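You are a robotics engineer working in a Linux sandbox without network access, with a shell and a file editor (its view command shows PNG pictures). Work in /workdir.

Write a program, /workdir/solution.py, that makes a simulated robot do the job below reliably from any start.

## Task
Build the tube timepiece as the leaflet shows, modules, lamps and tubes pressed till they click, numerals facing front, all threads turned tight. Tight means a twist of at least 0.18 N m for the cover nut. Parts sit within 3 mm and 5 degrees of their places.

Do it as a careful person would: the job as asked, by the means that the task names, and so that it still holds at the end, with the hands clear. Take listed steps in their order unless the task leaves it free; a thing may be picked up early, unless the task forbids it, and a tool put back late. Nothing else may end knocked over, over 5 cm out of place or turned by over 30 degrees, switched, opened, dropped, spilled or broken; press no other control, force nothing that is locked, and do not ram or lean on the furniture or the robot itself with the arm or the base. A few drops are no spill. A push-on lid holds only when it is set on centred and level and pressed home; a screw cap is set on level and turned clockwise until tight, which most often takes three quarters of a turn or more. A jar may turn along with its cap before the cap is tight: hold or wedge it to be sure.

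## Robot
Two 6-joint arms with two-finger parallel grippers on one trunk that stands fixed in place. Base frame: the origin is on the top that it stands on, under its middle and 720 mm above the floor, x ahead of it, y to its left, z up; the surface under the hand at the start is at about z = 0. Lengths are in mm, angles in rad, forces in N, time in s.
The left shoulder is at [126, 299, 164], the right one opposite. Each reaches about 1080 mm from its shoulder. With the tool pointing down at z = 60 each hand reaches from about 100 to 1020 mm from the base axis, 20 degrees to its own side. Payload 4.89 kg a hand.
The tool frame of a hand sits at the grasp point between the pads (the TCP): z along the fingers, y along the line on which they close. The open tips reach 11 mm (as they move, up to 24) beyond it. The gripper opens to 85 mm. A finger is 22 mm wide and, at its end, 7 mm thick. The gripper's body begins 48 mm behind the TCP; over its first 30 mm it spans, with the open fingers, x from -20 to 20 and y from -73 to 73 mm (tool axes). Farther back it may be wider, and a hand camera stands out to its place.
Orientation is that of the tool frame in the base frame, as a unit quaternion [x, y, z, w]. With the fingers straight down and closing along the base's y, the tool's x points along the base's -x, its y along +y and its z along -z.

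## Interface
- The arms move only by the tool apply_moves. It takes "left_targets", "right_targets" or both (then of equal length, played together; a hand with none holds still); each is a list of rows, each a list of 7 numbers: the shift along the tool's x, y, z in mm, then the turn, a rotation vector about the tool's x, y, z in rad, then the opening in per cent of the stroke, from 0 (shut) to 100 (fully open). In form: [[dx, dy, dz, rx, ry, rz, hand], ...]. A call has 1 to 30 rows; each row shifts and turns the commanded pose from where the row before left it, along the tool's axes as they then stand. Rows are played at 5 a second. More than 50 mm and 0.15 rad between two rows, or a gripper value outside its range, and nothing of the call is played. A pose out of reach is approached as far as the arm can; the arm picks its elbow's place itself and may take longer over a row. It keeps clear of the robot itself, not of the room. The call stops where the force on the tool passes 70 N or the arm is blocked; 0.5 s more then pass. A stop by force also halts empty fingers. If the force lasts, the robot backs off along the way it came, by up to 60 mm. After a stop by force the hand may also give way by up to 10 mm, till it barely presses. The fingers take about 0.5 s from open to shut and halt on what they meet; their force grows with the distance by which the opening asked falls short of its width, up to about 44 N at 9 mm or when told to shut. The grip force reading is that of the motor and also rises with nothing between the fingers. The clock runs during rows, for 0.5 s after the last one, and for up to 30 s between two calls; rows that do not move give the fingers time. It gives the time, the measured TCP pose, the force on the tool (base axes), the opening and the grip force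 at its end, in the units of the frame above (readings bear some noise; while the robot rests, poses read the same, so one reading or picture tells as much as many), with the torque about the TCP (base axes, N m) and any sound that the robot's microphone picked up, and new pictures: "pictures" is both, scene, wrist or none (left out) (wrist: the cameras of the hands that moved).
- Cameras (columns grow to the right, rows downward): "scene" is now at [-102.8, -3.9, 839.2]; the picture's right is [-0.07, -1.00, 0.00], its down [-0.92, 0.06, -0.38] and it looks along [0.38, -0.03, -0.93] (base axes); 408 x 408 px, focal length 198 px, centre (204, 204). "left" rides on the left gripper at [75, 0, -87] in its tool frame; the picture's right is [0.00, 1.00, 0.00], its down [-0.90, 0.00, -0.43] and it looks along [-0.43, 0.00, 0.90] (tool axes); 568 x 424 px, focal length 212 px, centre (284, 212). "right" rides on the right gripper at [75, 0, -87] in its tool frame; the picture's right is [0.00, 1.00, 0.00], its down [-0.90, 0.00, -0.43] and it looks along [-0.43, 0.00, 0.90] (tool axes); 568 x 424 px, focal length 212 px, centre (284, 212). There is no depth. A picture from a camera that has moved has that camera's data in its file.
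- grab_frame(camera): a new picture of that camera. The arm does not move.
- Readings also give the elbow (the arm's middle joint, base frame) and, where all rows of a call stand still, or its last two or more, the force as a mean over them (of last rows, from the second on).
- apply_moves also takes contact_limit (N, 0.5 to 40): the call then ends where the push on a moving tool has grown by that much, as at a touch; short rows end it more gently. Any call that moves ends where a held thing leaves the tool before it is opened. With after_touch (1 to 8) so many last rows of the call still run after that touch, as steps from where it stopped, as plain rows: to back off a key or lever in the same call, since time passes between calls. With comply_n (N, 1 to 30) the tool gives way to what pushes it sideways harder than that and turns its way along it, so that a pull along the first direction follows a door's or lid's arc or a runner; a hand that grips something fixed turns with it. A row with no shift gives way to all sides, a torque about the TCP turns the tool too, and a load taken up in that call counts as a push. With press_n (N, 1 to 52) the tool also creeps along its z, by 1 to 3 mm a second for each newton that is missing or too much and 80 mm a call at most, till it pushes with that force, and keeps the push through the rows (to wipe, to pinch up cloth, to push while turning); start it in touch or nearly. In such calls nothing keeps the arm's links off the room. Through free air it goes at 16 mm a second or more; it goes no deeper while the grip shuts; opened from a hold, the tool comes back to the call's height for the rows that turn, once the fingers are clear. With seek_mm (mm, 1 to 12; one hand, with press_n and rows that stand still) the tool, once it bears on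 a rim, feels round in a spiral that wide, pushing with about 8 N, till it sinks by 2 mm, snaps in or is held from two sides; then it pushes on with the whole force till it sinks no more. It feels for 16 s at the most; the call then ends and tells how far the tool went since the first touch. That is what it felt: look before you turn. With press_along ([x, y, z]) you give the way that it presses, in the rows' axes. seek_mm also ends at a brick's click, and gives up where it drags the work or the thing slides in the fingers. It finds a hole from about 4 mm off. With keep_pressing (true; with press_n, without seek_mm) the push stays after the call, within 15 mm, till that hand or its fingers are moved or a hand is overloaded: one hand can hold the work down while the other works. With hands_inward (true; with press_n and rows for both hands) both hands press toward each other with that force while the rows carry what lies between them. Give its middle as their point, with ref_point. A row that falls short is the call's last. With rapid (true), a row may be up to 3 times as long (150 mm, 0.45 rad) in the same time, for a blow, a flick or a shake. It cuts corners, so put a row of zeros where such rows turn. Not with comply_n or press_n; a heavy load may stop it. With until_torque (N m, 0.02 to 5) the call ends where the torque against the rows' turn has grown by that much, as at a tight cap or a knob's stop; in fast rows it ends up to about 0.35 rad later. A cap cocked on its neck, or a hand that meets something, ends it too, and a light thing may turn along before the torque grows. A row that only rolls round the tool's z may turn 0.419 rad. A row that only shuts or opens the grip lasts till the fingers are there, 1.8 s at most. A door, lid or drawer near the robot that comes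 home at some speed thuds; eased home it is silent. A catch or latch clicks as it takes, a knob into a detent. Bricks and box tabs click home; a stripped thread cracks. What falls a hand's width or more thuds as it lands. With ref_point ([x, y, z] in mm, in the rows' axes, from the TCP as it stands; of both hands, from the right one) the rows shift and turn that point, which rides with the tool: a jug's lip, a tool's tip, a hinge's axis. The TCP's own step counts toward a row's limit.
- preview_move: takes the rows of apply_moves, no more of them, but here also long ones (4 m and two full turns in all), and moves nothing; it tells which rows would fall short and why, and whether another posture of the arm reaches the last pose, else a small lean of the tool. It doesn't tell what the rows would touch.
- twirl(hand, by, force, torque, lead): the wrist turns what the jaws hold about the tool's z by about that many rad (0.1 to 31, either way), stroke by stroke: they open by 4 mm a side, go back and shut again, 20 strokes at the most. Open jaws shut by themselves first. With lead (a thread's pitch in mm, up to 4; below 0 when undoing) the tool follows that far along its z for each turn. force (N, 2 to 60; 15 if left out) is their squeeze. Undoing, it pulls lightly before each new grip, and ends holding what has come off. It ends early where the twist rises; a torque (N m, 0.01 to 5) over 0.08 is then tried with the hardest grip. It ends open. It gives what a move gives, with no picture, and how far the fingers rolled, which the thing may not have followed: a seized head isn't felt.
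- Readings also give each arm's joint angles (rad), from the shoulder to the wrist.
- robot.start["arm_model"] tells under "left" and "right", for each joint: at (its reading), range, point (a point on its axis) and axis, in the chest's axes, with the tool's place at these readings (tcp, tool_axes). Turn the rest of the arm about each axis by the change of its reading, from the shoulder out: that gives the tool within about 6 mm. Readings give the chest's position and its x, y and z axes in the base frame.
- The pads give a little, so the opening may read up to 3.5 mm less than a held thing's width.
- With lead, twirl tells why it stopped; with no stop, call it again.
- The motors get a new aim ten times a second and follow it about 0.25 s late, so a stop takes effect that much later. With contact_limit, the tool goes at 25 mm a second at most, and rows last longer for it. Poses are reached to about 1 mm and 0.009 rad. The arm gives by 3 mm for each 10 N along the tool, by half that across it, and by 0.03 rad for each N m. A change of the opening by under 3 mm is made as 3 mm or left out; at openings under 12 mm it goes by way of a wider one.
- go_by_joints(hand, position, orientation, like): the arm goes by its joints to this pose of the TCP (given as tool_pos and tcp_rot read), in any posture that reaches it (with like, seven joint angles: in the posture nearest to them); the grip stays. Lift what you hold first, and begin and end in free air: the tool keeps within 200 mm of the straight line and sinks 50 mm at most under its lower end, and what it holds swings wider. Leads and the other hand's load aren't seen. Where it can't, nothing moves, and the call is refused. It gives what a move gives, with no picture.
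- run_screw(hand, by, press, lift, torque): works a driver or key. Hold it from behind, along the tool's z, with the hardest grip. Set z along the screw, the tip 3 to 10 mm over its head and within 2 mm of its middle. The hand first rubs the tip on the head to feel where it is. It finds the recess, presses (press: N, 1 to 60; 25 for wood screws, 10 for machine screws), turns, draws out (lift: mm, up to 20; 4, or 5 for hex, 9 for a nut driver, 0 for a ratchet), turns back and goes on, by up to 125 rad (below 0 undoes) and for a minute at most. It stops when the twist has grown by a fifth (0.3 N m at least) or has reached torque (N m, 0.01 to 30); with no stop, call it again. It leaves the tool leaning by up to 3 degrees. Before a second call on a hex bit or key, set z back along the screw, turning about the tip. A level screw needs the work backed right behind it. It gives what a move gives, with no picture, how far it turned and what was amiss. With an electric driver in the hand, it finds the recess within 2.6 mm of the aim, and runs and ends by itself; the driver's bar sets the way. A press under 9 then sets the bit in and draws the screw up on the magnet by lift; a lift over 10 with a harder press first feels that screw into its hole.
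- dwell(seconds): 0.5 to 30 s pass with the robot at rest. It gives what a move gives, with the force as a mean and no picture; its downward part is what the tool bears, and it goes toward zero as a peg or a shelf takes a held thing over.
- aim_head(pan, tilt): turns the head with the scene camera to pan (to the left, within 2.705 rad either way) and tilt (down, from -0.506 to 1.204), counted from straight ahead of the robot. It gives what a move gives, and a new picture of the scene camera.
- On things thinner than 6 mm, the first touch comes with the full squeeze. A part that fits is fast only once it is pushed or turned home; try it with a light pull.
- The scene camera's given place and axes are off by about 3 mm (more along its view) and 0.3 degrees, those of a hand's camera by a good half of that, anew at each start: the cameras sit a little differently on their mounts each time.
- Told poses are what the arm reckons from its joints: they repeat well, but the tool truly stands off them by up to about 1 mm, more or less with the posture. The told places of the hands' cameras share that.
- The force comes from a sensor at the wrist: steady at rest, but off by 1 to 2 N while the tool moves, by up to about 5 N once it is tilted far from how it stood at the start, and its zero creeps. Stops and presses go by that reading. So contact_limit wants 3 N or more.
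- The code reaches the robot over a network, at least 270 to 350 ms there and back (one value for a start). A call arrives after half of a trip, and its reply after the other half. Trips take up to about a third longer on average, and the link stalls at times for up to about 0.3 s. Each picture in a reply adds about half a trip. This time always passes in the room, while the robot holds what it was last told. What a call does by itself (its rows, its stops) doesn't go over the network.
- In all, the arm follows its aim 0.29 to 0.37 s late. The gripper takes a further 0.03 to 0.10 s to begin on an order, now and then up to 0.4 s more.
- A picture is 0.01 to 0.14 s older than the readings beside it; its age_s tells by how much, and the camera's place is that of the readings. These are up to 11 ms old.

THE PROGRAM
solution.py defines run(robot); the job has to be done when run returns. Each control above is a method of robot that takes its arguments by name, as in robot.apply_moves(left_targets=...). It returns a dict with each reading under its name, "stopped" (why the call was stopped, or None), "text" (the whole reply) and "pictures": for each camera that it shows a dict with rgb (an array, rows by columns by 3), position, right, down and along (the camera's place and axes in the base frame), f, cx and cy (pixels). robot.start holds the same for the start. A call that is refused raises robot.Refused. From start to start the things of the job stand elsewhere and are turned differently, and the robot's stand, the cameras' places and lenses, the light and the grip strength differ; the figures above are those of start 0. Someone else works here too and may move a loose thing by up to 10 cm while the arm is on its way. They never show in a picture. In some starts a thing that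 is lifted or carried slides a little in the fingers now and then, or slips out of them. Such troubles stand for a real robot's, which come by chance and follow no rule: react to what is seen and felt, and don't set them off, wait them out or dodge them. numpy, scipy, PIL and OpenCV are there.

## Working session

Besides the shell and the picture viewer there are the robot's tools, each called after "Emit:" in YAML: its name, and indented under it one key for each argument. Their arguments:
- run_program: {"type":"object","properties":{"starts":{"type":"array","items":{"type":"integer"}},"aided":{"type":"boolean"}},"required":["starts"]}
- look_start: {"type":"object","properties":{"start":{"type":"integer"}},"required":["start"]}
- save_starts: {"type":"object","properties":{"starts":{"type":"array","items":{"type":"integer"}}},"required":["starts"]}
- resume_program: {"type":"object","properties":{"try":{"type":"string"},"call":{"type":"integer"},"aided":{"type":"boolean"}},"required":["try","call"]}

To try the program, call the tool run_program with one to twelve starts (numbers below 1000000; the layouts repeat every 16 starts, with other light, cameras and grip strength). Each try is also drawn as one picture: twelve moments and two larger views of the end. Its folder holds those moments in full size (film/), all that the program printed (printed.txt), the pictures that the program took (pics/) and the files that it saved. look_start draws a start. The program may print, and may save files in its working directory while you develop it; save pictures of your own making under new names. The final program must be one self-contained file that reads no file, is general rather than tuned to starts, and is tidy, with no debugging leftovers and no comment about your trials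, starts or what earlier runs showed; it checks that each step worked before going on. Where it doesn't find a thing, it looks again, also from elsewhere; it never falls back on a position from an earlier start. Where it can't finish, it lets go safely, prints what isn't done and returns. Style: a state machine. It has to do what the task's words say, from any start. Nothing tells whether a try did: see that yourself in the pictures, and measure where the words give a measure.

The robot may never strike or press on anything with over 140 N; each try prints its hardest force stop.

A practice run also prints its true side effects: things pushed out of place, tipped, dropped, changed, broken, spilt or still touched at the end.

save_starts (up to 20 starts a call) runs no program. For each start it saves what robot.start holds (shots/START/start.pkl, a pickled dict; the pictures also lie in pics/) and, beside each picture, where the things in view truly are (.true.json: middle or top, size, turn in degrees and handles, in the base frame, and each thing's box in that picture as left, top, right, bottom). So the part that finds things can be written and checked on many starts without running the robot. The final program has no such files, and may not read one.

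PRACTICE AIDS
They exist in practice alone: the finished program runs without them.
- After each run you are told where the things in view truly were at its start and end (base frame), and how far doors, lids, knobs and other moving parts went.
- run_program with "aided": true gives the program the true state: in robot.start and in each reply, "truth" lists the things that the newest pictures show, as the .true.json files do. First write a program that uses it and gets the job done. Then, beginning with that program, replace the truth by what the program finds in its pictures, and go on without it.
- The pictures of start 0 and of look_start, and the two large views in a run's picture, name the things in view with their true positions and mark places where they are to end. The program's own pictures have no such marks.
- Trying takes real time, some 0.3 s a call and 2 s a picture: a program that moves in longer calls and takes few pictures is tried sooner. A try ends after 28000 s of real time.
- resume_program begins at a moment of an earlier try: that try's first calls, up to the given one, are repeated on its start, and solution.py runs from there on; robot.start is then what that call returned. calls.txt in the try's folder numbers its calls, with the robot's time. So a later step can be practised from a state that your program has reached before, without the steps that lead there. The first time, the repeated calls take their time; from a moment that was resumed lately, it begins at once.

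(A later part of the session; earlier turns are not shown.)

```bash
cd /workdir; cat src/k_build.py
```

```text
# ---------------------------------------------------------------- the state machine

PECKS = [np.zeros(3), np.zeros(3), *[reach * carry(turn(Z, angle), X) for reach, step in ((0.9, 60), (1.8, 45))
                        for angle in range(0, 360, step)]]
SNAPPING = (*MODULES, LAMP, TUBE)
TIGHT, PATIENCE = 0.28, 330


def aim_for(held, place, level=False):
    """The pose on the arm's grid that brings a held part to a place. A slight lean makes up for the grid."""
    tool = place @ inverse(held)
    if level:
        turned = turn(Z, yaw_of(tool @ DOWN)) @ DOWN
        return on_grid(shifted(turned, place[:3, 3] - carry(turned, held[:3, 3])))
    point, lever = np.round(tool[:3, 3]), place[:3, 3] - tool[:3, 3]
    lean = np.cross(lever, (tool[:3, 3] - point) * (1, 1, 0)) / (lever @ lever)
    return pose(point, Rotation.from_rotvec(lean).as_matrix() @ tool[:3, :3])


class Builder:
    """Each state is a method that does one step and returns the next state.

    The part in work is the thing. It goes to a seat on the plinth or, where no hold brings it there, to a
    spare place in its holder or on the mat to be taken anew. It is engaged once it is in its socket.
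    Each step, and each setback all the more, wears the patience down; each part that is seated restores it.
    """

    def __init__(self, robot):
        self.cell = Cell(robot)
        self.open = list(range(len(SEATS)))
        self.thing = self.grasp = self.host = self.taken = self.hint = None
        self.patience, self.pecks, self.setbacks, self.engaged, self.failed = PATIENCE, 0, 0, False, []

    @property
    def arm(self):
        return self.cell.arm

    @property
    def chart(self):
        return self.cell.chart

    @property
    def kind(self):
        return SEATS[self.open[0]][0]

    @property
    def seat(self):
        """The number of the seat to which the part is going, or None if it goes to a spare place."""
        if self.host is not self.chart.plinth:
            return None
        return min(self.open, key=lambda seat: distance(SEATS[seat][1], self.grasp.seat))

    @property
    def place(self):
        """Where the part in hand is to go."""
        return self.host.frame @ self.grasp.seat if self.host else self.grasp.seat

    @property
    def height(self):
        """How far the part in hand is above its place."""
        return (self.arm.measured @ self.chart.held - self.place)[2, 3]

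    def run(self):
        state = self.prepare
        while state and self.patience > 0:
            self.patience -= 1
            state = self.attempt(state, self.recover)
        for state in (self.carry_away, self.put_down, self.stand_up):
            self.attempt(state)
        if self.open:
            print('Not done:', ', '.join(SEATS[seat][0].name for seat in self.open))

    def attempt(self, state, otherwise=None):
        try:
            return state()
        except (Trouble, self.cell.robot.Refused) as trouble:
            print(f'{state.__name__}: {trouble}')
            self.patience -= 20
            return otherwise

    # Finding the kit

    def prepare(self):
        """Stands both arms up, and finds the bench and the plinth with the scene camera."""
        cell = self.cell
        bench = find_mat([cell.overview(0.0)]) or find_mat([cell.overview(pan) for pan in (-0.6, 0.6)])
        if bench is None:
            raise Trouble('the mat does not show')
        cell.chart = Chart(bench)
        for hand in HANDS:
            cell.park(hand)
        view = cell.overview(0.0)
        cell.chart.bench = bench = find_mat([view]) or bench
        view.balance(bench, [])
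        cell.chart.things.append(find_slab([Search(view, bench, [])], PLINTH, bench))
        return self.survey

    def survey(self):
        """Calibrates both hand cameras on the plinth and charts the bench."""
        bench, shots = self.chart.bench, []
        for hand in ('left', 'right'):
            shots += self.cell.calibrate(hand)
            for y in bench.left - 110 - 260 * np.arange(4):
                if (y > 0) == (hand == 'left'):
                    shots.append(self.cell.look_at((bench.far - 170, y, 0), WIDE, 10, hands=[hand]))
        views = [self.cell.view(shot) for shot in shots if shot]
        self.chart.revise(views)
        self.chart.things += self.chart.find_module_holder(views)
        self.chart.floor = 0
        return self.choose

    def choose(self):
        """Picks the next part in the leaflet's order."""
        if not self.open:
            return None
        loose = self.chart.loose(self.kind)
        if not loose:
            return self.search
        self.thing = min(loose, key=lambda thing: (thing.bottom < 20, thing.middle[0]))
        return self.locate

    def search(self):
        """Looks for a missing part: round where it was last seen, then all over the bench."""
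        chart, bench, known, eyes = self.chart, self.chart.bench, self.chart.loose(self.kind), []
        hint = chart.plinth.middle if self.hint is None else self.hint
        spots = lattice((130, bench.far - 110), bench.left - 50 - 180 * np.arange(6), [0])
        for spot in [hint * (1, 1, 0)] * 2 + sorted(spots, key=lambda spot: np.linalg.norm(spot - hint)):
            shot = self.cell.look_at(spot, 240, 20, eyes)
            if shot:
                eyes.append(shot.picture['position'])
                view = self.cell.view(shot)
                chart.revise([view])
                if self.kind is TUBE and len(chart.all_of(TUBE)) < KIT[TUBE]:
                    chart.things += chart.find([view], TUBE, spot)[:1]
                if any(thing not in known for thing in chart.loose(self.kind)):
                    return self.choose
        self.patience -= 70
        raise Trouble(f'no {self.kind.name} is to be seen')

    def locate(self):
        """Measures from two sides how the chosen part lies."""
        chart, thing, views = self.chart, self.thing, []
        self.hint = thing.middle
        if thing.kind is TUBE and lean_of(thing.frame) < 5:
            return self.read_tube if thing.bottom < 20 else self.plan
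        for _ in range(2):
            shot = self.cell.look_at(thing.middle, NEAR, 28, [view.eye for view in views])
            views += [self.cell.view(shot)] if shot else []
        if not views:
            raise Trouble(f'no view of the {thing.kind.name}')
        chart.things.remove(thing)
        found = chart.find(views, thing.kind, thing.middle, 40)
        again = chart.judge(views, thing, free=lean_of(thing.frame) > 5)
        print('      again %.2f'%again.merit)  #D
        if not found and again.merit > 0.65:
            found = [again]
        if found:
            self.thing = min(found, key=lambda other: np.linalg.norm(other.middle - thing.middle))
            if thing.kind in MODULES:
                free = chart.judge(views, self.thing, free=True)
                print('      level %.2f free %.2f lean %.0f'%(self.thing.merit,free.merit,lean_of(free.frame)))  #D
                if free.merit > self.thing.merit + 0.05 or lean_of(self.thing.frame) > 5:
                    self.thing = free
            chart.note(self.thing)
        elif again.merit > FAINT:
            self.failed.append(thing.frame)
            if self.stubborn:
                chart.note(thing)
                return self.plan_rough
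        chart.revise(views)
        return self.plan if self.thing in chart.things else self.choose

    def read_tube(self):
        """Measures where the chosen tube stands and which way its numeral faces."""
        chart, tube = self.chart, self.thing
        tube.frame = upright(*tube.frame[:2, 3], SUNK, yaw_of(tube.frame))
        for side in yaw_of(tube.frame) - 90 + np.array([0, 50, -50, 110, -110, 180]):
            shot = self.cell.look_at(carry(tube.frame, 11 * Z), NEAR, 42, side=side)
            if shot:
                view = self.cell.view(shot)
                chart.revise([view])
                if tube not in chart.things:
                    return self.choose
                tube.frame = chart.judge([view], tube).frame
                frame = read_mark(view, tube.frame, solids_of(chart.apart_from(tube), glass=True))
                if frame is not None:
                    tube.frame = frame
                    return self.plan
        return self.plan_turn

    # Taking a part

    def open_seats(self):
        """The plinth, and the poses in which the chosen part may sit on it, each with a cost."""
        kind, plinth = self.thing.kind, self.chart.plinth
        step = 360 if kind is TUBE else kind.period or 15
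        return plinth, [(0, frame) for seat in self.open if SEATS[seat][0] is kind
                        for frame in turned(plinth.frame @ SEATS[seat][1], step)]

    def spare_places(self):
        """Where else the chosen part can stand, and on what: in its holder if it has pins, else on the mat.

        It may be let go from a little higher. One that lies on its back or stands on its edge may be turned only
        so far that it topples. The cover may also go back on its rest.
        """
        thing, kind, holders = self.thing, self.thing.kind, self.chart.all_of(TUBE_HOLDER)
        if holders and kind in (LAMP, TUBE):
            return holders[0], [(12 * drop, frame) for drop in (0, 2.5) for slot in self.chart.free_slots(kind, thing)
                                for frame in turned(shifted(slot, drop * Z), 15)]
        spots, lean = turned(pose(self.free_spot()), 30), lean_of(thing.frame)
        tips = [tip for tip, least in ([(74, 55)] if kind is COVER else [(35, 90), (65, 120), (113, 168)]) if lean > least]
        places = [(30 + 2 * abs(tip) + 6 * drop, shifted(spot @ kind.lying(tip), drop * Z))
                  for tip in (0, *tips, *np.negative(tips)) for drop in (0, 4, 7.5) for spot in spots]
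        rests = [shifted(rest.frame, REST_TOP * Z) for rest in self.chart.all_of(COVER_REST) if kind is COVER]
        return None, [(0, frame) for rest in rests for frame in turned(rest, 180)] + self.roomy(places)

    def roomy(self, places):
        """Those places at which the chosen part keeps clear of other things, the dearer the less it does."""
        clutter = Clutter(solids_of(self.chart.apart_from(self.thing), glass=True))
        bodies = [carry(frame, self.thing.kind.points) for _, frame in places]
        rooms = [min(clutter.distances(body).min(), self.chart.bench.clearance(body, 0 * body[:, 0])) for body in bodies]
        return [(cost + 3 * max(25 - room, 0), frame) for (cost, frame), room in zip(places, rooms) if room > 3]

    def better_lies(self):
        """Poses on a free spot in which the chosen part lies as it does now, best such that it can be stood up."""
        thing, (_, places) = self.thing, self.spare_places()
        lie = shifted(thing.frame, 2 * Z - np.append(thing.middle[:2], thing.bottom))
        frames = [spot @ lie for spot in turned(pose(self.free_spot()), 45)]
        grasps = [best_grasp(self.planners(), Thing(thing.kind, frame), places, None, self.arm.hand) for frame in frames]
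        return None, self.roomy([(grasp.cost if grasp else 300, frame) for grasp, frame in zip(grasps, frames)])

    @property
    def stubborn(self):
        """Whether two tries at the chosen part have failed where it lies, outside of its holder."""
        thing = self.thing
        in_holder = thing.kind in SLOTS and lean_of(thing.frame) < 5 and abs(thing.frame[2, 3] - SUNK) < 1.5
        return not in_holder and sum(np.linalg.norm(miss[:2, 3] - thing.middle[:2]) < 40 for miss in self.failed) > 1

    def planners(self):
        return {hand: self.cell.planner(hand, self.thing) for hand in HANDS}

    def choose_grasp(self, host, seats, ways=holds):
        """Takes on the best way to bring the chosen part to one of the seats. Returns whether there is one."""
        grasp = best_grasp(self.planners(), self.thing, seats, self.plinth_if(host), self.arm.hand, self.failed, ways)
        if grasp:
            self.grasp = grasp
            self.head_for(host, grasp.seat)
        return bool(grasp)

    def plinth_if(self, host):
        return host.frame if host is self.chart.plinth else None

    def head_for(self, host, seat):
        self.host, self.grasp.seat = host, inverse(host.frame) @ seat if host else seat

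    def plan(self):
        """Chooses the hand, the hold and the seat."""
        thing, (plinth, seats) = self.thing, self.open_seats()
        nearest = min(seats, key=lambda seat: distance(seat[1], thing.frame) + angle_between(seat[1], thing.frame) / 99)
        self.engaged = bool(lean_of(thing.frame) < 5
                            and np.all(np.abs(nearest[1] - thing.frame)[:3, 3] < (2, 2, thing.kind.entry)))
        if self.stubborn and not self.engaged:
            return self.plan_rough
        unread = thing.kind is TUBE and lean_of(thing.frame) > 5
        if not unread and self.choose_grasp(plinth, [nearest] if self.engaged else seats):
            return self.fetch
        self.engaged = False
        return self.plan_detour

    def plan_detour(self):
        """Chooses how to set a part down elsewhere, when no hold brings it to its seat."""
        (plinth, seats), (host, places) = self.open_seats(), self.spare_places()
        onward = list(leading_on(self.planners(), self.thing.kind, places, seats, plinth.frame))
        if self.choose_grasp(host, onward) or self.choose_grasp(host, places) or self.choose_grasp(*self.better_lies()):
            return self.fetch
        return self.plan_rough

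    def plan_rough(self):
        """Chooses how to catch a part that lies awkwardly, and move it to a free spot where it can settle."""
        if not self.choose_grasp(*self.better_lies(), rough_holds):
            raise Trouble(f'no way to take the {self.thing.kind.name}')
        return self.fetch

    def plan_turn(self):
        """Chooses how to turn a tube round in its holder, so that its hidden mark comes to light."""
        holder, places = self.spare_places()
        if not self.choose_grasp(holder, [place for place in places if angle_between(place[1], self.thing.frame) > 115]):
            raise Trouble('no way to turn the tube round')
        return self.fetch

    def plan_anew(self):
        """Chooses another place for the part in hand. After two setbacks with this hold, it is a spare place."""
        planner, pinch = self.cell.planner(self.arm.hand), self.grasp.pinch
        for host, seats in [self.open_seats(), self.spare_places()][self.seat is None or self.setbacks > 1:]:
            _, seat = best_seat(planner, self.thing.kind, pinch, self.chart.held, seats, self.plinth_if(host))
            if seat is not None:
                self.head_for(host, seat)
                self.pecks = 0
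                return self.bring
        raise Trouble(f'no place for the {self.thing.kind.name}')

    def free_spot(self):
        """A free spot on the bench near the chosen part that both hands can reach."""
        thing, bench = self.thing, self.chart.bench
< truncated lines 307-357 >
...else self.press_home
        start = arm.aim
        loose, clear = (backed(start, rise, True) if grasp.slanted else shifted(start, rise * Z) for rise in (9, HOVER))
        stuck = arm.feel(loose, 12, 3)
        print('      weight %.1f'%(unloaded-arm.force[2]))  #D
        if stuck or unloaded - arm.force[2] > 3.5:
            arm.feel(start, 12)
            self.let_go()
            raise Trouble(f'the {thing.kind.name} does not come free')
        arm.line(clear)
        self.failed.pop()
        return self.bring

    # Setting it in

    def look_past_load(self, from_afar=False):
        """Measures the part in hand, and the plinth or holder that is to take it, in one picture."""
        chart, thing, view = self.chart, self.thing, self.cell.view(self.cell.shoot())
        tool = self.arm.measured
        pivot = pose(carry(tool @ self.taken, self.grasp.pinch.point), tool[:3, :3])
        thing.frame, share = find_held(view, thing.kind, tool @ self.taken, pivot, from_afar)
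        overlap = Search(view, chart.bench, []).overlap(thing.kind, thing.frame)
        print('      load %.2f %.2f'%(share,overlap),(inverse(tool)@thing.frame-self.taken)[:3,3],np.degrees(Rotation.from_matrix((inverse(tool)@thing.frame@inverse(self.taken))[:3,:3]).as_rotvec()).round(1),'gap',self.arm.gap)  #D
        if max(share, overlap) < 0.25:
            raise Trouble(f'the {thing.kind.name} does not show in the fingers')
        chart.held = inverse(tool) @ thing.frame
        self.taken = chart.held if from_afar else self.taken
        if from_afar or self.seat is not None:
            chart.measure(self.host, view)

    def over(self, height, offset=0.0):
        """The hand's pose that holds the part so high over its place."""
        level = self.thing.kind is NUT and self.seat is not None
        return aim_for(self.chart.held, shifted(self.place, height * Z + offset), level)

    def bring(self):
        """Carries the part over its place."""
        try:
            self.cell.go(self.arm.hand, self.over(HOVER), self.over(0))
        except Blocked:
            self.patience -= 4
            return self.plan_anew
        if not self.host:
            return self.set_down
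        self.look_past_load(from_afar=True)
        if self.host.touched:
            return self.review
        return self.align if distance(self.over(HOVER), self.arm.aim) < 6 else self.bring

    def set_down(self):
        """Lowers the part till it stands on the spare spot."""
        if not self.arm.feel(self.over(8), 5, 4):
            self.arm.feel(shifted(self.arm.aim, -16 * Z))
        return self.release

    def align(self):
        """Holds the part just over its socket, and corrects the hand until one picture shows the two in line.

        After a miss it aims a little to the side. A nut is first aimed beside its stud, to learn the stud's height.
        """
        arm, kind = self.arm, self.thing.kind
        offsets = [4 * arm.aim[:3, 1]] * (kind is NUT) + PECKS
        if self.pecks >= len(offsets):
            raise Trouble(f'the {kind.name} does not go in')
        offset, ends = offsets[self.pecks], np.outer((1, -1), X) * (kind.radius - 10) * (kind.period > 0)
        for attempt in range(4):
            tool = self.over(kind.entry + 5, offset)
            if attempt and np.allclose(tool, arm.aim, atol=0.004):
                break
            if arm.feel(tool, 6, 8):
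                raise Trouble(f'the {kind.name} met something above its seat')
            arm.settle(tool)
            self.look_past_load()
            miss = np.abs(carry(arm.measured @ self.chart.held, ends) - carry(self.place, ends) - offset)[:, :2].max()
            print('      miss %.2f'%miss,self.chart.plinth.frame[:3,3],'%.2f'%yaw_of(self.chart.plinth.frame))  #D
            if miss > 6 or self.host.touched:
                return self.bring
            if miss < 0.4 + 0.1 * attempt + 0.6 * (kind is COVER or kind is NUT and not self.pecks):
                break
        return self.set_in

    def set_in(self):
        """Lowers the part till it touches and tries whether it is in. The socket's rim tells its true height."""
        arm, chart, kind = self.arm, self.chart, self.thing.kind
        arm.heard, above, self.host.touched = [], arm.aim, True
        arm.feel(shifted(arm.aim, -(self.height + 1.5) * Z))
        touch, inside, in_earnest = self.height, kind.entry - 1.3 if kind is NUT else 3.5, self.pecks or kind is not NUT
        if in_earnest and touch > 3.5:
            arm.press(17 if kind in MODULES else 6)
        if kind is TUBE and self.seat is not None and self.height > inside:
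            self.find_keyway()
        height = self.height
        print('      peck',self.pecks,'touch %.1f height %.1f'%(touch,self.height),arm.force,arm.heard,(arm.measured@self.chart.held-self.place)[:2,3])  #D
        sunk = kind is not NUT and height < touch - (0.9 if kind in MODULES else 3)
        self.engaged = bool(in_earnest and (sunk or height < inside))
        if not self.engaged:
            arm.ease()
            self.engaged = arm.feel(above, 3.5) and kind in MODULES
        if self.engaged and self.seat is None:
            return self.release
        if self.engaged:
            return {NUT: self.screw, TUBE: self.face_front}.get(kind, self.press_home)
        if self.seat is not None:
            rise = np.clip(kind.entry - height, -2.5, 2.5) * above[2, :3]
            self.taken, chart.held = shifted(self.taken, rise), shifted(chart.held, rise)
        self.pecks += 1
        return self.align if self.pecks % 4 else self.bring

    def turn_under_push(self, degrees, step, **options):
        """Turns the hand counterclockwise while it pushes lightly. Returns whether the twist stopped it."""
        arm, count = self.arm, max(1, round(abs(degrees) / step))
        return arm.push([spun(arm.aim, degrees * row / count) for row in range(1, count + 1)], 4, **options)

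    def find_keyway(self):
        """Turns the tube to and fro till its key drops in."""
        for degrees in (SWEEP, -2 * SWEEP):
            self.turn_under_push(degrees, 3, until_torque=0.08)
            if self.height < 3.5:
                return

    def press_home(self):
        """Presses the part down; one that snaps in, ever harder till it clicks."""
        arm, kind = self.arm, self.thing.kind
        for force in (18, 25, 32, 39, 46) if kind in SNAPPING else (6, 6, 9, 12):
            if kind not in SNAPPING and self.height > 2:
                arm.feel(shifted(arm.aim, -(self.height + 1.5) * Z))
            arm.press(force)
            print('      press',force,'height %.1f'%self.height,arm.force,arm.heard)  #D
            if arm.clicked if kind in SNAPPING else self.height < 2:
                arm.ease()
                return self.release
        arm.ease()
        if kind in MODULES:
            return self.press_board
        raise Trouble(f'the {kind.name} does not go home')

    def press_board(self):
        """Loosens the hold on a module that sticks half way, and presses on its board with the fingertips."""
        arm = self.arm
        arm.grip(self.grasp.pinch.width + 3)
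        for force in (10, 20, 30, 40, 50):
            arm.press(force)
            print('      board',force,'height %.1f'%self.height,arm.force,arm.heard)  #D
            if arm.clicked:
                break
        arm.ease()
        if not arm.clicked:
            raise Trouble(f'the {self.thing.kind.name} does not click')
        return self.release

    def face_front(self):
        """Feels for both ends of the tube's play in its keyway and leaves it midway."""
        arm, ends = self.arm, []
        arm.ease()
        start = arm.aim
        for sign in (1, -1):
            arm.play(straight(arm.aim, spun(start, sign * 30), 5, 1.2), until_torque=0.06)
            ends.append(wrap(yaw_of(arm.measured @ inverse(start))))
        print('      ends',np.round(ends,1),arm.heard)  #D
        arm.follow(straight(arm.aim, spun(start, np.mean(ends) if 19 < ends[0] - ends[1] < 32 else 0), 5, 3))
        arm.settle(arm.aim)
        return self.press_home

    def screw(self):
        """Turns the nut down, stroke by stroke, till it is tight."""
        arm, chart = self.arm, self.chart
        chart.plinth.touched = True
        start, depth, opening = on_grid(arm.aim), self.grasp.held[2, 3], self.grasp.pinch.release
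        span = max(stroke(self.cell.planner(arm.hand), start, opening), 2 * STROKE)
        for _ in range(3300 // span + 2):
            if self.turn_under_push(-span, 15, until_torque=0.1):
                for _ in range(12):
                    print('      twist %.2f'%arm.twist,'height %.1f'%self.height)  #D
                    if arm.twist > TIGHT:
                        if self.height > 3.5:
                            raise Trouble('the nut jams before it is down')
                        return self.release
                    self.turn_under_push(-4, 2)
            print('      stroke',span,'height %.1f'%self.height,arm.force,arm.twist)  #D
            level = (arm.measured @ chart.held)[2, 3]
            arm.grip(opening)
            back = wrap(yaw_of(start @ inverse(arm.aim)) - 170) + 170
            arm.play([spun(arm.aim, back * share) for share in np.linspace(0, 1, int(back / 22) + 2)[1:]])
            arm.settle(pose((*start[:2, 3], round(level + depth)), start[:3, :3]))
            chart.held = shifted(chart.held, ((arm.measured @ chart.held)[2, 3] - level) * Z)
            if abs(arm.grip(0) - self.grasp.pinch.width) > 2.5:
                raise Trouble('the nut came off its stud')
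        raise Trouble('the nut does not get tight')

    def release(self):
        """Opens the fingers and draws them off the part."""
        arm, thing = self.arm, self.thing
        thing.frame, thing.seated = self.place, self.seat is not None
        self.let_go()
        if thing.seated:
            return self.check
        self.patience, self.failed = self.patience - 20, []
        return self.locate

    def let_go(self):
        arm = self.arm
        self.chart.load, self.engaged = None, False
        arm.grip(self.grasp.pinch.release)
        arm.line(on_grid(backed(arm.aim, HOVER)))
        arm.settle(arm.aim)

    def check(self):
        """Makes sure that the part has stayed on its seat: by its click if it has one, else by pictures."""
        thing = self.thing
        if not (self.arm.clicked if thing.kind in SNAPPING else self.shows_seated()):
            thing.seated = False
            raise Trouble(f'the {thing.kind.name} is not on its seat')
        self.open.remove(self.seat)
        self.patience, self.failed, self.cell.shunned = PATIENCE, [], []
        return self.choose

    def shows_seated(self):
        """Whether a look from the plinth's front or back shows the part just where it belongs."""
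        chart, thing, plinth = self.chart, self.thing, self.chart.plinth
        for side in (-90, 90):
            shot = self.cell.look_at((2 * thing.middle + plinth.middle) / 3, NEAR, 32, side=yaw_of(plinth.frame) + side)
            if shot:
                view = self.cell.view(shot)
                chart.measure(plinth, view, afresh=True)
                solids = solids_of(chart.apart_from(thing))
                _, share = fit([view], thing.kind, thing.frame, (0.7, 0.7, 0.3, 0, 0, 0.3), solids)
                print('      check %.2f'%share,'z %.1f'%(home_in([view], thing.kind, thing.frame, (.2, .2, 3, 0, 0, 0.2), solids)[0]-thing.frame)[2,3])  #D
                if share > (0.55 if thing.kind is COVER else SURE):
                    return True
        return False

    # Ending, well or not

    def recover(self):
        """Gets the hand clear and takes the work up again where it can."""
        arm, chart = self.arm, self.chart
        self.cell.shunned, self.setbacks = [], self.setbacks + 1
        if chart is None or chart.floor:
            return self.prepare
        if chart.load and arm.gap < self.grasp.pinch.width - 4:
            self.forget_load()
        if chart.load and self.engaged:
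            return self.back_out
        if not chart.load and arm.opening == 0:
            arm.grip(self.grasp.opening)
        if arm.aim[2, 3] < 130:
            arm.feel(on_grid(shifted(arm.aim, 45 * Z)), 10, 4)
        arm.settle(on_grid(arm.aim))
        return self.lay_aside if chart.load and self.setbacks > 3 else self.review

    def forget_load(self):
        """Takes the part off the chart, to be looked for round where the hand has lost it."""
        self.hint = (self.arm.measured @ self.chart.held)[:3, 3]
        self.chart.things.remove(self.thing)
        self.chart.load, self.engaged = None, False

    def review(self):
        """Looks at the plinth, or the holder that is being worked on, to learn whether it has been pushed."""
        chart, eyes = self.chart, []
        host = self.host if chart.load and self.host else chart.plinth
        host.touched = True
        while host.touched and len(eyes) < 3 and (shot := self.cell.look_at(host.middle, 220, 20, eyes)):
            eyes.append(shot.picture['position'])
            chart.measure(host, self.cell.view(shot), afresh=True)
        if host.touched:
            raise Trouble(f'the {host.kind.name} does not show')
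        if chart.load:
            return self.plan_anew if self.setbacks > 1 and self.seat is not None else self.bring
        return self.choose if self.thing in chart.things else self.search

    def lay_aside(self):
        """Puts a part that sits badly in the fingers down on the mat, to find and take it anew."""
        self.carry_away()
        self.hint = (self.arm.measured @ self.chart.held)[:3, 3]
        self.put_down()
        self.chart.things.remove(self.thing)
        return self.search

    def back_out(self):
        """Draws a part that would not go home out of its socket. If it sticks, it is left there and taken anew."""
        arm = self.arm
        arm.ease()
        start = arm.aim
        if arm.opening == 0 and not arm.feel(shifted(start, (self.thing.kind.entry + 5 - self.height) * Z), 3.5):
            self.engaged, self.pecks = False, self.pecks + 1
            return self.align
        arm.feel(start)
        self.thing.frame = shifted(self.place, max(self.height, 0) * Z)
        self.let_go()
        return self.plan

    def carry_away(self):
        """Takes a part that is still in hand over a free spot."""
        arm, chart = self.arm, self.chart
        if chart and chart.load and not self.engaged:
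            self.cell.go(arm.hand, shifted(arm.aim, self.free_spot() + HOVER * Z - (arm.aim @ chart.held)[:3, 3]))

    def put_down(self):
        if self.chart and self.chart.load:
            self.arm.feel(shifted(self.arm.aim, -self.arm.aim[2, 3] * Z), 4, 4)
            self.let_go()

    def stand_up(self):
        if self.chart:
            self.cell.park(self.arm.hand)


def run(robot):
    Builder(robot).run()
```

```bash
cd /workdir; sed -n 300,362p src/k_build.py; cat src/h_grasp.py
```

```text
                self.pecks = 0
                return self.bring
        raise Trouble(f'no place for the {self.thing.kind.name}')

    def free_spot(self):
        """A free spot on the bench near the chosen part that both hands can reach."""
        thing, bench = self.thing, self.chart.bench
        spots = lattice(np.arange(160, bench.far - 70, 15), np.arange(bench.left - MAT_LENGTH, bench.left, 15), [0])
        room = Clutter(solids_of(self.chart.apart_from(thing))).distances(spots + 10 * Z)
        from_arms = np.hypot(spots[:, 0] - SHOULDER[0], np.abs(spots[:, 1]) + SHOULDER[1])
        ease = np.minimum(room, thing.kind.radius + 50) + np.minimum(from_arms, 300)
        ease -= np.maximum(np.abs(spots[:, 1]) - 280, 0)
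        return spots[np.argmin(np.linalg.norm(spots - thing.middle, axis=1) - 20 * ease)]

    def fetch(self):
        """Goes over the part, makes sure that the robot accepts the whole way, and looks once more."""
        cell, thing, grasp = self.cell, self.thing, self.grasp
        tool, final = thing.frame @ inverse(grasp.held), self.place @ inverse(grasp.held)
        turns = [] if self.seat is None else working_turns(cell.planner(grasp.hand, thing), thing.kind, final,
                                                           grasp.pinch.release)
        cell.arms[grasp.hand].opening = grasp.opening
        try:
            cell.go(grasp.hand, *[backed(tool, length, grasp.slanted) for length in (HOVER, HOVER / 2, 0)])
            cell.way(self.arm, [shifted(final, HOVER * Z), final, *[spun(final, angle) for angle in turns]],
                     carry(grasp.held, thing.kind.points), thing)
        except Blocked:
            self.patience -= 4
            return self.plan_rough if grasp.pinch.rough else self.plan_detour if self.seat is None else self.plan
        self.failed.append(tool)
        if not grasp.pinch.rough:
            seen = self.chart.judge([cell.view(cell.shoot())], thing)
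            print('      hover',seen.merit,(seen.frame-thing.frame)[:3,3],angle_between(seen.frame,thing.frame))  #D
            if seen.merit < 0.4:
                self.chart.things.remove(thing)
                raise Trouble(f'the {thing.kind.name} is not as it was')
            thing.frame = seen.frame
        return self.take

    def take(self):
        """Closes the fingers on the part and lifts it, unless it sits in its socket already."""
        arm, thing, grasp = self.arm, self.thing, self.grasp
        tool = thing.frame @ inverse(grasp.held)
        arm.line(on_grid(backed(tool, 24, grasp.slanted)))
        arm.settle(arm.aim)
        unloaded = arm.force[2]
        if arm.feel(on_grid(tool), 6, 4):
            if not grasp.pinch.rough:
                raise Trouble(f'the fingers met something on their way to the {thing.kind.name}')
            arm.play([shifted(arm.measured, 3 * Z)])
        arm.grip(0)
        if grasp.pinch.rough:
            grasp.pinch.width = max(arm.gap, 5)
        if abs(arm.gap - grasp.pinch.width) > 2.5:
            raise Trouble(f'the fingers did not close on the {thing.kind.name}')
        self.chart.load, self.pecks, self.setbacks, arm.heard = thing, 0, 0, []
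        self.chart.held = self.taken = pose(carry(inverse(arm.measured), tool[:3, 3]) * (1, 0, 1)) @ grasp.held
        if self.engaged:
            return self.screw if thing.kind is NUT else self.press_home
        start = arm.aim
        loose, clear = (backed(start, rise, True) if grasp.slanted else shifted(start, rise * Z) for rise in (9, HOVER))
        stuck = arm.feel(loose, 12, 3)
        print('      weight %.1f'%(unloaded-arm.force[2]))  #D
        if stuck or unloaded - arm.force[2] > 3.5:


# ---------------------------------------------------------------- choosing how to take a part

LEANS = (0, 6, -6, 12, -12, 20, -20, 28, -28, 36, -36, 42, -42, 48, -48, 55, -55, 62, -62)
BITES = lattice(np.arange(2, 12.1, 0.5), np.arange(-8, 8.1))
HOVER, SWEEP, STROKE = 55.0, 24, 15


@dataclass
class Grasp:
    """A way to take a part and to set it down: held is the part's pose in the tool's frame.

    The hand comes from above or, if slanted, along its fingers.
    """
    hand: str
    pinch: Pinch
    opening: float
    slanted: bool
    held: np.ndarray
    seat: np.ndarray
    cost: float


def spun(frame, degrees):
    """A pose turned about the upright through its origin."""
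    return pose(frame[:3, 3], (turn(Z, degrees) @ frame)[:3, :3])


def backed(tool, length, slanted=False):
    """The hand's pose when its open fingers have slid off a part: as near to upward as may be, or straight back."""
    way = -tool[:3, 2] if slanted else Z - tool[2, 1] * tool[:3, 1]
    return shifted(tool, length * way / np.linalg.norm(way))


def holds(thing):
    """The ways in which the fingers can close on a thing as it lies: cost, pinch and its pose in the tool's frame."""
    ground, (depth, side) = thing.bottom if lean_of(thing.frame) > 5 else 0, BITES.T
    for pinch, flip, lean in itertools.product(thing.kind.pinches, (90, 270), LEANS):
        square = pose(pinch.point) @ turn(Z, pinch.azimuth) @ turn(Y, -pinch.elevation) @ turn(Z, flip) @ DOWN
        x, slope, z = (thing.frame @ square)[2, :3]
        if abs(slope) > (0.1 if thing.kind.period == 0 else 0.5):
            continue
        tilt = wrap(lean + np.degrees(np.arctan2(-x, -z)))
        local = square @ turn(Y, tilt)
        quality = np.minimum(depth, 11 - np.abs(side)) + 0.05 * (depth - np.abs(side))
        for frame, floor in ((local, pinch.floor), (thing.frame @ local, ground + 1.3)):
            dip = 11 * abs(frame[2, 0]) + (pinch.width / 2 + 12) * abs(frame[2, 1])
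            quality[frame[2, 3] + depth * frame[2, 2] + side * frame[2, 0] - dip < floor - 0.11] = 0
        best = np.argmax(quality)
        if quality[best] >= 2:
            local = local @ pose((side[best], 0, depth[best] - tip_reach(pinch.width)))
            cost = pinch.cost + abs(lean) + abs(tilt) + 60 * abs(slope) + 10 * max(3.5 - quality[best], 0)
            yield cost, pinch, inverse(local)


def rough_holds(thing):
    """More ways to close on a thing, that go only by its outline as the fingers come down on it."""
    points, found = carry(thing.frame, thing.kind.points), []
    for yaw, lean, aside in itertools.product(range(0, 360, 15), (0, 15, -15, 32, -32), (0, 4, -4, 8, -8)):
        tool = pose(thing.middle) @ turn(Z, yaw) @ DOWN @ turn(Y, lean) @ pose(aside * X)
        between = carry(inverse(tool), points)
        between = between[np.abs(between[:, 0]) < 9]
        if len(between) > 3 and np.ptp(between[:, 1]) < 58:
            (_, left, top), (_, width, height) = between.min(0), np.ptp(between, axis=0)
            for share in (0.9, 0.7, 0.5, 0.25):
                origin = (0, left + width / 2, top + min(share * height, 20) - tip_reach(width))
                found.append((abs(lean) / 2 + abs(aside) + width + 60 * (1 - share),
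                              Pinch(thing.kind.middle, 0, width, 0, firm=False, rough=True),
                              inverse(tool @ pose(origin)) @ thing.frame))
    return found


def shortage(planner, tools, opening, wanted):
    """The cost of lacking room at these poses; infinite where one of them is not free."""
    cost = 0
    for tool, least in zip(tools, wanted):
        own, things = planner.room(tool, opening)
        if own < -14 or things < least:
            return np.inf
        cost = max(cost, 1.5 * max(14 - own, 0) + 3 * max(-own, 0) + 5 * max(least + 3 - things, 0) * (least > 1))
    return cost


def picking_cost(planner, thing, tool, pinch):
    """The cost of coming down on a part, the opening to do it with, and whether to come slanted.

    On the way to a module's components the fingers have to stay on their side of its board.
    """
    best, spares = (np.inf, 0, False), ((26, 0), (13, 12), (8, 20)) if pinch.rough else ((13, 0), (8, 8))
    for slanted, (spare, cost) in itertools.product((False, True), spares):
        ways = np.array([backed(tool, 1, slanted)[:3, 3] - tool[:3, 3], -tool[:3, 2]])
        if thing.kind in MODULES and pinch.firm and (ways @ thing.frame[:3, 2]).min() < 0.1:
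            continue
        cost += 4 * slanted
        if cost < best[0] and (not slanted or thing.bottom < 2 and lean_of(tool @ DOWN) > 15):
            tools = [backed(tool, length, slanted) for length in (0, 5, 14, 30, HOVER)]
            cost += shortage(planner, tools, pinch.width + spare, (0.6, 2, 2.5, 3, 5))
            best = min(best, (cost, pinch.width + spare, slanted))
    return best


def stroke(planner, tool, opening, limit=300):
    """How far the tool can turn clockwise from here."""
    return next((angle - STROKE for angle in range(STROKE, limit + 1, STROKE)
                 if min(planner.room(spun(tool, -angle), opening)) < 1.5), limit)


def working_turns(planner, kind, tool, opening):
    """The turns by which the hand works a part into its seat."""
    if kind is NUT:
        return -np.arange(stroke(planner, tool, opening), 0, -2 * STROKE)[::-1]
    return SWEEP * np.array([0.5, 1, -0.5, -1] if kind is TUBE else [])


def setting_cost(planner, kind, tool, pinch, plinth):
    """The cost of setting a part down with the tool at this pose: on the plinth if one is given."""
    opening, lean = pinch.release, lean_of(tool @ DOWN)
    tools = [shifted(tool, height * Z) for height in (0, 10, 30, HOVER)]
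    if plinth is None:
        return shortage(planner, tools, opening, (0.5, 3, 5, 5)) if lean < 70 and abs(tool[2, 1]) < 0.3 else np.inf
    cost = shortage(planner, tools, opening, (0.5, 1.5, 3, 5)) if lean < (1 if kind is NUT else 50) else np.inf
    turns = working_turns(planner, kind, tool, opening) if cost < np.inf else []
    if kind is NUT:
        cost += -6000 / turns[-1] if len(turns) > 2 else np.inf
    if kind is TUBE:
        cost = max(cost, shortage(planner, [spun(tool, angle) for angle in turns], opening, (0, 0, 0, 0)))
    return cost + np.linalg.norm((carry(tool, CAMERA) - plinth[:3, 3])[:2]) / 20


def best_seat(planner, kind, pinch, held, seats, plinth, limit=np.inf, known=None):
    """The cheapest of the seats, each a cost and a pose, for a part that is held so. None if all exceed the limit."""
    best, known, grip = None, {} if known is None else known, inverse(held)
    for cost, seat in seats:
        if cost < limit:
            key = (planner.hand, pinch.width, *(np.round((seat @ grip)[:3].ravel(), 2) + 0))
            if key not in known:
                known[key] = setting_cost(planner, kind, seat @ grip, pinch, plinth)
            if cost + known[key] < limit:
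                limit, best = cost + known[key], seat
    return limit, best


def best_grasp(planners, thing, seats, plinth, active, failed=(), ways=holds):
    """The cheapest way to bring a thing to one of the seats, or None. Poses like those that failed cost more."""
    best, known = None, {}
    for cost, pinch, held in sorted(ways(thing), key=lambda hold: hold[0]):
        for hand, planner in planners.items():
            limit, tool = best.cost if best else np.inf, thing.frame @ inverse(held)
            if cost + 12 * (plinth is not None) < limit and (pinch.firm or plinth is None):
                pick_cost, *approach = picking_cost(planner, thing, tool, pinch)
                spent = cost + pick_cost + 6 * (hand != active) + sum(20 * (angle_between(tool, other) < 20)
                                                                      for other in failed)
                if spent < limit:
                    set_cost, seat = best_seat(planner, thing.kind, pinch, held, seats, plinth, limit - spent, known)
                    best = best if seat is None else Grasp(hand, pinch, *approach, held, seat, spent + set_cost)
    return best


def leading_on(planners, kind, places, seats, plinth):
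    """Those of the places from which one hold brings a part to a seat, with a share of its cost added to theirs."""
    known, firm = {}, [hold for hold in holds(Thing(kind, places[0][1])) if hold[1].firm]
    ways = sorted(((cost + best_seat(planner, kind, pinch, held, seats, plinth, known=known)[0], planner, pinch, held)
                   for cost, pinch, held in firm for planner in planners.values()), key=lambda way: way[0])
    for cost, place in places:
        onward = (spent + picking_cost(planner, Thing(kind, place), place @ inverse(held), pinch)[0]
                  for spent, planner, pinch, held in ways if spent < np.inf)
        onward = next((spent for spent in onward if spent < np.inf), None) if lean_of(place) < 5 else None
        if onward is not None:
            yield cost + onward / 2, place


def turned(seat, step):
    """A seat at each of the turns at which a part may sit in it."""
    return [spun(seat, angle) for angle in range(0, 360, step)]
```

```bash
cd /workdir; cat src/f_kit.py src/d_body.py
```

```text
# ---------------------------------------------------------------- the kit

@dataclass
class Pinch:
    """Where the fingers may take a part: a point, the way they close, the width, and how low they may reach.

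    One that is not firm serves only to set the part down elsewhere. A rough one takes it however it comes.
    To let go, the fingers open by the play.
    """
    point: tuple
    azimuth: float
    width: float
    floor: float
    cost: float = 0.0
    firm: bool = True
    elevation: float = 0.0
    rough: bool = False
    play: float = 9.0

    @property
    def release(self):
        return self.width + self.play


@dataclass(eq=False)
class Kind:
    """The shape of a thing. Its origin is at the middle of its foot, its front is toward -y.

    It is found by its key colour. Period is the turn after which it looks the same, 0 if it is round.
    Tips are the turns about x at which it can lie, and entry is how far above its seat it meets the socket.
    """
    name: str
    key: str
    solids: list
    holes: tuple = ()
    period: int = 360
    tips: tuple = (0,)
    pinches: tuple = ()
    entry: float = 0.0
    glass: tuple = ()

    def edges(self, eye):
        return np.vstack([silhouette(solid, eye) for solid in self.solids if solid.edged]
                         + [hole for hole in self.holes if eye[2] > hole[0, 2]])

    def at(self, frame):
        return [solid.moved(frame) for solid in self.solids]

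    @cached_property
    def corners(self):
        return np.vstack([solid.corners() for solid in (*self.solids, *self.glass)])

    @cached_property
    def points(self):
        return np.vstack([solid.points() for solid in (*self.solids, *self.glass)])

    @cached_property
    def middle(self):
        return (self.corners.min(0) + self.corners.max(0)) / 2

    @cached_property
    def keynote(self):
        """The middle of the part of it that has the key colour."""
        return next(solid for solid in self.solids if solid.colour == self.key).frame[:3, 3]

    @cached_property
    def radius(self):
        return np.linalg.norm(self.corners - self.middle, axis=1).max()

    def lying(self, tip):
        """Its pose when it lies so on level ground, with its middle over the origin."""
        frame = turn(X, tip) @ pose(-self.middle)
        return shifted(frame, -carry(frame, self.corners)[:, 2].min() * Z)


def module(name, colour, length, plug, components, pinches):
    solids = [block(0, 0, plug, 6, 0, 7, 'black'), block(0, 0, length, 24, 7, 8.6, colour),
              block(2.8 - length / 2, -9.2, 5.6, 5.6, 8.6, 8.65, 'white', edged=False), *components]
    corner = segment((-length / 2, -4, 8.6), (8 - length / 2, -12, 8.6), X + Y, 'white')
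    by_ends = Pinch((0, 0, 7.8), 0, length, -99, 30, firm=False)
    return Kind(name, colour, solids, (corner,), tips=(0, 35, -35, 113, -113, 180), pinches=(*pinches, by_ends), entry=7)


def all_round(width, length, *levels):
    """Pinches of a round part: from every side at some heights, each with its floor, and end to end.

    Only those at the first height are firm.
    """
    return (*[Pinch((0, 0, height), azimuth, width, floor, 10 * index, index == 0)
              for index, (height, floor) in enumerate(levels) for azimuth in range(0, 180, 15)],
            *[Pinch((x, 0, length / 2), -90, length, -99, 150 + abs(x), False, 90) for x in (0, 7, -7)])


BOARD, ROW, BACK, HOLDER_TOP, SUNK = 27.6, -19.0, 24.0, 14.0, 7.0
TUBE_PLACES, LAMP_PLACES, STUD_PLACES = (-88, -62, -13, 13, 62, 88), (-37.5, 37.5), (-120, 120)
MODULE_PLACES = ((-75, 'red', 54.5, 39.4), (0, 'blue', 48.6, 31.4), (70, 'purple', 40.5, 23.4))
COVER_BORES = (*[(x, 11) for x in TUBE_PLACES], *[(x, 6.8) for x in LAMP_PLACES], *[(x, 3.6) for x in STUD_PLACES])

PLINTH = Kind('plinth', 'green', [
    block(0, 0, 272, 90, 0, 26, 'wood', edged=False), block(0, 0, 262, 80, 26, BOARD, 'green'),
    *[block(x, BACK, pad, 28.5, BOARD, BOARD + 0.1, colour) for x, colour, pad, _ in MODULE_PLACES],
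    *[block(x, BACK, socket, 11.4, BOARD, 35.6, 'dark') for x, _, _, socket in MODULE_PLACES],
    *[cylinder(x, ROW, 11, BOARD, 36.6, 'white') for x in TUBE_PLACES],
    *[cylinder(x, ROW, 7, BOARD, 36.2, 'white') for x in LAMP_PLACES],
    *[cylinder(x, ROW, 3, BOARD, 51.6, edged=False) for x in STUD_PLACES]],
    (*[circle(x, ROW, 36.6, 3.9, 'black', 90, 140) for x in TUBE_PLACES],
     *[circle(x, ROW, 36.2, 2.5, 'black') for x in LAMP_PLACES]))
SUPPLY = module('supply module', 'red', 50, 33,
                [block(12, 0, 16, 16, 8.6, 17, 'metal'), cylinder(-8, 2, 5, 8.6, 18.6, 'metal')],
                (Pinch((3.5, 1, 13), 0, 33, 9.6), Pinch((7, 0, 13), 90, 16, 9.6, 35)))
CONTROLLER = module('controller module', 'blue', 44, 25,
                    [block(8, 0, 20, 16, 8.6, 16.5, 'metal'), block(-10, 2, 8, 8, 8.6, 9.6, 'dark')],
                    (Pinch((8, 0, 13.5), 0, 20, 10.4), Pinch((4, 0, 13), 90, 16, 9.6, 15)))
TIMEKEEPER = module('timekeeper module', 'purple', 36, 17, [cylinder(5, 0, 9.6, 8.6, 16.7, 'metal')],
                    tuple(Pinch((5, 0, 13), azimuth, 19.4, 9.6, cost)
                          for azimuth, cost in ((0, 0), (90, 5), (45, 10), (135, 10))))
SPACER = Kind('spacer', 'brass', [cylinder(0, 0, 6.6, 0, 11.4, 'brass')],
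              period=0, tips=(0, 90), pinches=all_round(13.4, 11.8, (7, 2), (9.5, -7)), entry=23)
COVER = Kind('cover', 'dark', [block(0, 0, 262, 38, 0, 4, 'dark', bores=COVER_BORES)],
             tuple(circle(x, 0, z, radius, 'any') for x, radius in COVER_BORES for z in (0, 4)), period=180,
             pinches=(*[Pinch((x, 0, z), 90, 38, floor, abs(x) + cost, abs(x) < 30, play=5) for x in range(-125, 126, 25)
                        for z, floor, cost in ((2, -7, 0), (2, -1.5, 35), (4.3, 0.8, 55))],
                      *[Pinch((x, 13 * side, 2), -90 * side, 4, -99, 40 + abs(x), False, 90, play=30)
                        for x in range(-125, 126, 25) for side in (1, -1)]), entry=12)
NUT = Kind('nut', 'cream', [cylinder(0, 0, 7, 0, 4.5, 'brass'), cylinder(0, 0, 12.6, 4.5, 14.6, 'cream')],
           (circle(0, 0, 14.6, 3.1, 'black'),), period=0, tips=(0, 90, 180), pinches=all_round(25.8, 14.6, (9.5, 2.5), (9.5, -7)),
           entry=8.6)
LAMP = Kind('lamp', 'orange', [cylinder(0, 0, 2, 0, 7, edged=False), cylinder(0, 0, 6, 7, 28.8, 'white'),
                               cylinder(0, 0, 2.7, 28.8, 40.5, 'orange')],
            period=0, tips=(90,), pinches=all_round(12.1, 42.5, (23, 16), (24, 8.5), (24, 6)), entry=7)
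TUBE = Kind('tube', 'black', [
    cylinder(0, 0, 3.5, 0, 7, edged=False), cylinder(0, 0, 9.3, 7, 15, 'black'),
    cylinder(0, 0, 6.5, 15, 47.6, 'black', edged=False), cylinder(0, 0, 7.25, 47.6, 48, 'mica')],
    period=0, tips=(90,), pinches=all_round(18, 64, (46, 36.5), (38, 15)), entry=7.2,
    glass=(cylinder(0, 0, 9.1, 15, 64),))
TUBE_HOLDER = Kind('tube holder', 'grey', [block(0, 0, 190, 88, 0, HOLDER_TOP, 'grey')],
                   tuple(circle(x, y, HOLDER_TOP, radius, 'black') for y in (-26, 26)
                         for x, radius in ((-75, 5.9), (-25, 5.9), (25, 5.9), (75, 3.25))))
MODULE_HOLDER = Kind('module holder', 'grey', [block(0, 0, 215, 36, 0, HOLDER_TOP, 'grey')], period=180)
COVER_REST = Kind('cover rest', 'brass', [block(0, 0, 184, 14, 0, 6, 'brass'),
                                          *[block(x, 0, 14, 50, 0, 12, 'brass') for x in (-85, 85)]], period=180)
SLOTS = {TUBE: lattice((-75, -25, 25), (-26, 26), [SUNK]), LAMP: lattice([75], (-26, 26), [SUNK]),
         SUPPLY: [(73, 0, SUNK)], CONTROLLER: [(3, 0, SUNK)], TIMEKEEPER: [(-75, 0, SUNK)]}
FULL_HOLDER = replace(TUBE_HOLDER, solids=TUBE_HOLDER.solids + [solid for slot in SLOTS[TUBE]
                                                                for solid in TUBE.at(pose(slot))])
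HOLDER_HOLES = replace(TUBE_HOLDER, solids=[replace(solid, edged=False) for solid in TUBE_HOLDER.solids])
MODULES = (SUPPLY, CONTROLLER, TIMEKEEPER)
TOPS = {PLINTH: (BOARD, 36.4), COVER: (4,), TUBE_HOLDER: (HOLDER_TOP,), MODULE_HOLDER: (HOLDER_TOP,)}
REST_TOP = 12.0

SEATS = [*[(kind, upright(x, BACK, 28.6)) for kind, (x, *_) in zip(MODULES, MODULE_PLACES)],
         *[(SPACER, upright(x, ROW, BOARD)) for x in STUD_PLACES], (COVER, upright(0, ROW, 39.6)),
         *[(NUT, upright(x, ROW, 43.6)) for x in STUD_PLACES], *[(LAMP, upright(x, ROW, 29.4)) for x in LAMP_PLACES],
         *[(TUBE, upright(x, ROW, 29.7)) for x in TUBE_PLACES]]
KIT = Counter(kind for kind, _ in SEATS)


@dataclass(eq=False)
class Thing:
    """A thing on the bench. Merit tells how well it fits the pictures; touched, that it may have slid since."""
    kind: Kind
    frame: np.ndarray
    merit: float = 0.0
    seated: bool = False
    touched: bool = False

    @property
    def middle(self):
        return carry(self.frame, self.kind.middle)

    @property
    def bottom(self):
        return carry(self.frame, self.kind.corners)[:, 2].min()


def solids_of(things, glass=False):
    return [solid.moved(thing.frame) for thing in things for solid in (*thing.kind.solids, *thing.kind.glass * glass)]


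# ---------------------------------------------------------------- moving the robot

class Trouble(Exception):
    """A step did not go as it should; the state machine decides how to go on."""


class Blocked(Trouble):
    """The arm has no way to where it should go; it has not moved."""


def told_pose(reply, hand):
    return pose(reply[hand + '_tool_pos'], Rotation.from_quat(reply[hand + '_tcp_rot']).as_matrix())


def on_grid(tool):
    """The nearest pose that the arm can take: it moves in steps of 1 mm and half a degree."""
    result = pose(np.round(tool[:3, 3]), tool[:3, :3])
    if lean_of(tool @ DOWN) < 0.3:
        result[:3, :3] = (turn(Z, np.round(2 * yaw_of(tool @ DOWN)) / 2) @ DOWN)[:3, :3]
    return result


class Arm:
    """One arm. It keeps track of the pose that it was last told to take."""
    GIVE = 0.35

    def __init__(self, robot, hand):
        self.robot, self.hand, self.reply = robot, hand, robot.start
        self.aim = self.measured
        self.opening = min(self.gap, 85.0)
        self.heard = []

    @property
    def measured(self):
        return told_pose(self.reply, self.hand)

    @property
    def joints(self):
        return np.delete(self.reply[self.hand + '_joint angles'], 2)

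    @property
    def gap(self):
        return self.reply[self.hand + '_finger_gap']

    @property
    def force(self):
        return np.array(self.reply[self.hand + '_ft_force'])

    @property
    def twist(self):
        return self.reply[self.hand + '_torque'][2]

    @property
    def clicked(self):
        """Whether the last that was heard is a part snapping in, and not one popping out."""
        return self.heard[-1:] == ['snap']

    def rows(self, path):
        rows = []
        for start, goal in zip([self.aim, *path], path):
            step = inverse(start) @ goal
            spin = Rotation.from_matrix(step[:3, :3]).as_rotvec()
            rows.append([*step[:3, 3].tolist(), *spin.tolist(), float(min(self.opening / 0.85, 100))])
        return {self.hand + '_targets': rows}

    def play(self, path, **options):
        """Plays the poses as rows. Returns why the arm stopped short, or None."""
        for first in range(0, len(path), 30):
            batch = path[first:first + 30]
            self.reply = self.robot.apply_moves(**self.rows(batch), **options)
            self.heard += re.findall('snap|pop', ' '.join(re.findall('heard: (.*)', self.reply['text'])))
            stop = self.reply['stopped']
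            if stop and 'measured one' in stop:
                self.aim = self.measured
            elif stop:
                self.aim = self.nearest([self.aim, *batch])
            else:
                self.aim = batch[-1]
            if stop:
                return stop
        return None

    def nearest(self, path):
        fine = [tool for a, b in zip(path, path[1:]) for tool in [a, *straight(a, b, 0.25, 0.25)]]
        measured = self.measured
        return min(fine, key=lambda tool: distance(tool, measured) + angle_between(tool, measured))

    def near_aim(self, tolerance):
        return distance(self.aim, self.measured) < tolerance and angle_between(self.aim, self.measured) < tolerance / 2

    def follow(self, path):
        """Goes along a path through free air and makes sure that it got there."""
        stop = self.play(path)
        if not stop and not self.near_aim(3):
            print('      lag',(self.measured-self.aim)[:3,3],angle_between(self.aim,self.measured),len(path))  #D
            stop = self.rest(2)
        if not stop and not self.near_aim(3) and self.near_aim(15):
            print('      off',(self.measured-self.aim)[:3,3],angle_between(self.aim,self.measured))  #D
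            self.settle(self.aim)
        if stop or not self.near_aim(3):
            self.aim = self.measured
            raise Trouble(f'the {self.hand} arm stopped short: {stop or "it was held back"}')

    def line(self, goal, step=40.0):
        self.follow(straight(self.aim, goal, step))

    def rest(self, rows=1, **options):
        return self.play([self.aim] * rows, **options)

    def grip(self, opening):
        self.opening = opening
        self.rest()
        return self.gap

    def feel(self, goal, force=4.0, step=1.5):
        """Moves straight toward the goal until it touches. Returns whether it touched."""
        return bool(self.play(straight(self.aim, goal, step), contact_limit=force))

    def press(self, force):
        """Pushes straight down and keeps the push. The hand gives way to what a former push has put on it sideways."""
        yielded = shifted(self.aim, 0.2 * self.force * (1, 1, 0) * (self.force[2] > 10))
        self.push([yielded] * 5, force)

    def push(self, path, force, **options):
        """Plays the poses with a downward push. Returns whether the arm stopped short."""
        stop = self.play(path, press_n=force, press_along=(-self.aim[2, :3]).tolist(), **options)
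        self.aim = shifted(self.aim, ((self.measured - self.aim)[2, 3] - self.GIVE * max(self.force[2], 0)) * Z)
        return bool(stop)

    def ease(self):
        """Takes the push off without leaving the touch."""
        self.play([pose(self.measured[:3, 3], self.aim[:3, :3])] * 2)

    def settle(self, tool):
        """Takes a nearby pose as an absolute aim, which ends any doubt about the pose last told."""
        q = joints_for(self.hand, tool)
        like = np.insert(self.joints if q is None else q, 2, 0).tolist()
        try:
            self.reply = self.robot.go_by_joints(hand=self.hand, position=tool[:3, 3].tolist(), like=like,
                                                 orientation=Rotation.from_matrix(tool[:3, :3]).as_quat().tolist())
            self.aim = self.measured if self.reply['stopped'] else tool
        except self.robot.Refused:
            self.play(straight(self.aim, tool, 40))
            self.aim = self.aim if self.near_aim(3) else self.measured

    def balks_at(self, path, beyond=()):
        """The first pose of a path, or of the stops beyond it, that the robot finds out of reach; else None."""
        stops = [*path[::-1 - len(path) // (30 - len(beyond))][::-1], *beyond]
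        try:
            short = stops and re.search(r'fall short: row (\d+)', self.robot.preview_move(**self.rows(stops))['text'])
        except self.robot.Refused:
            return None
        return stops[int(short[1]) - 1] if short else None
```

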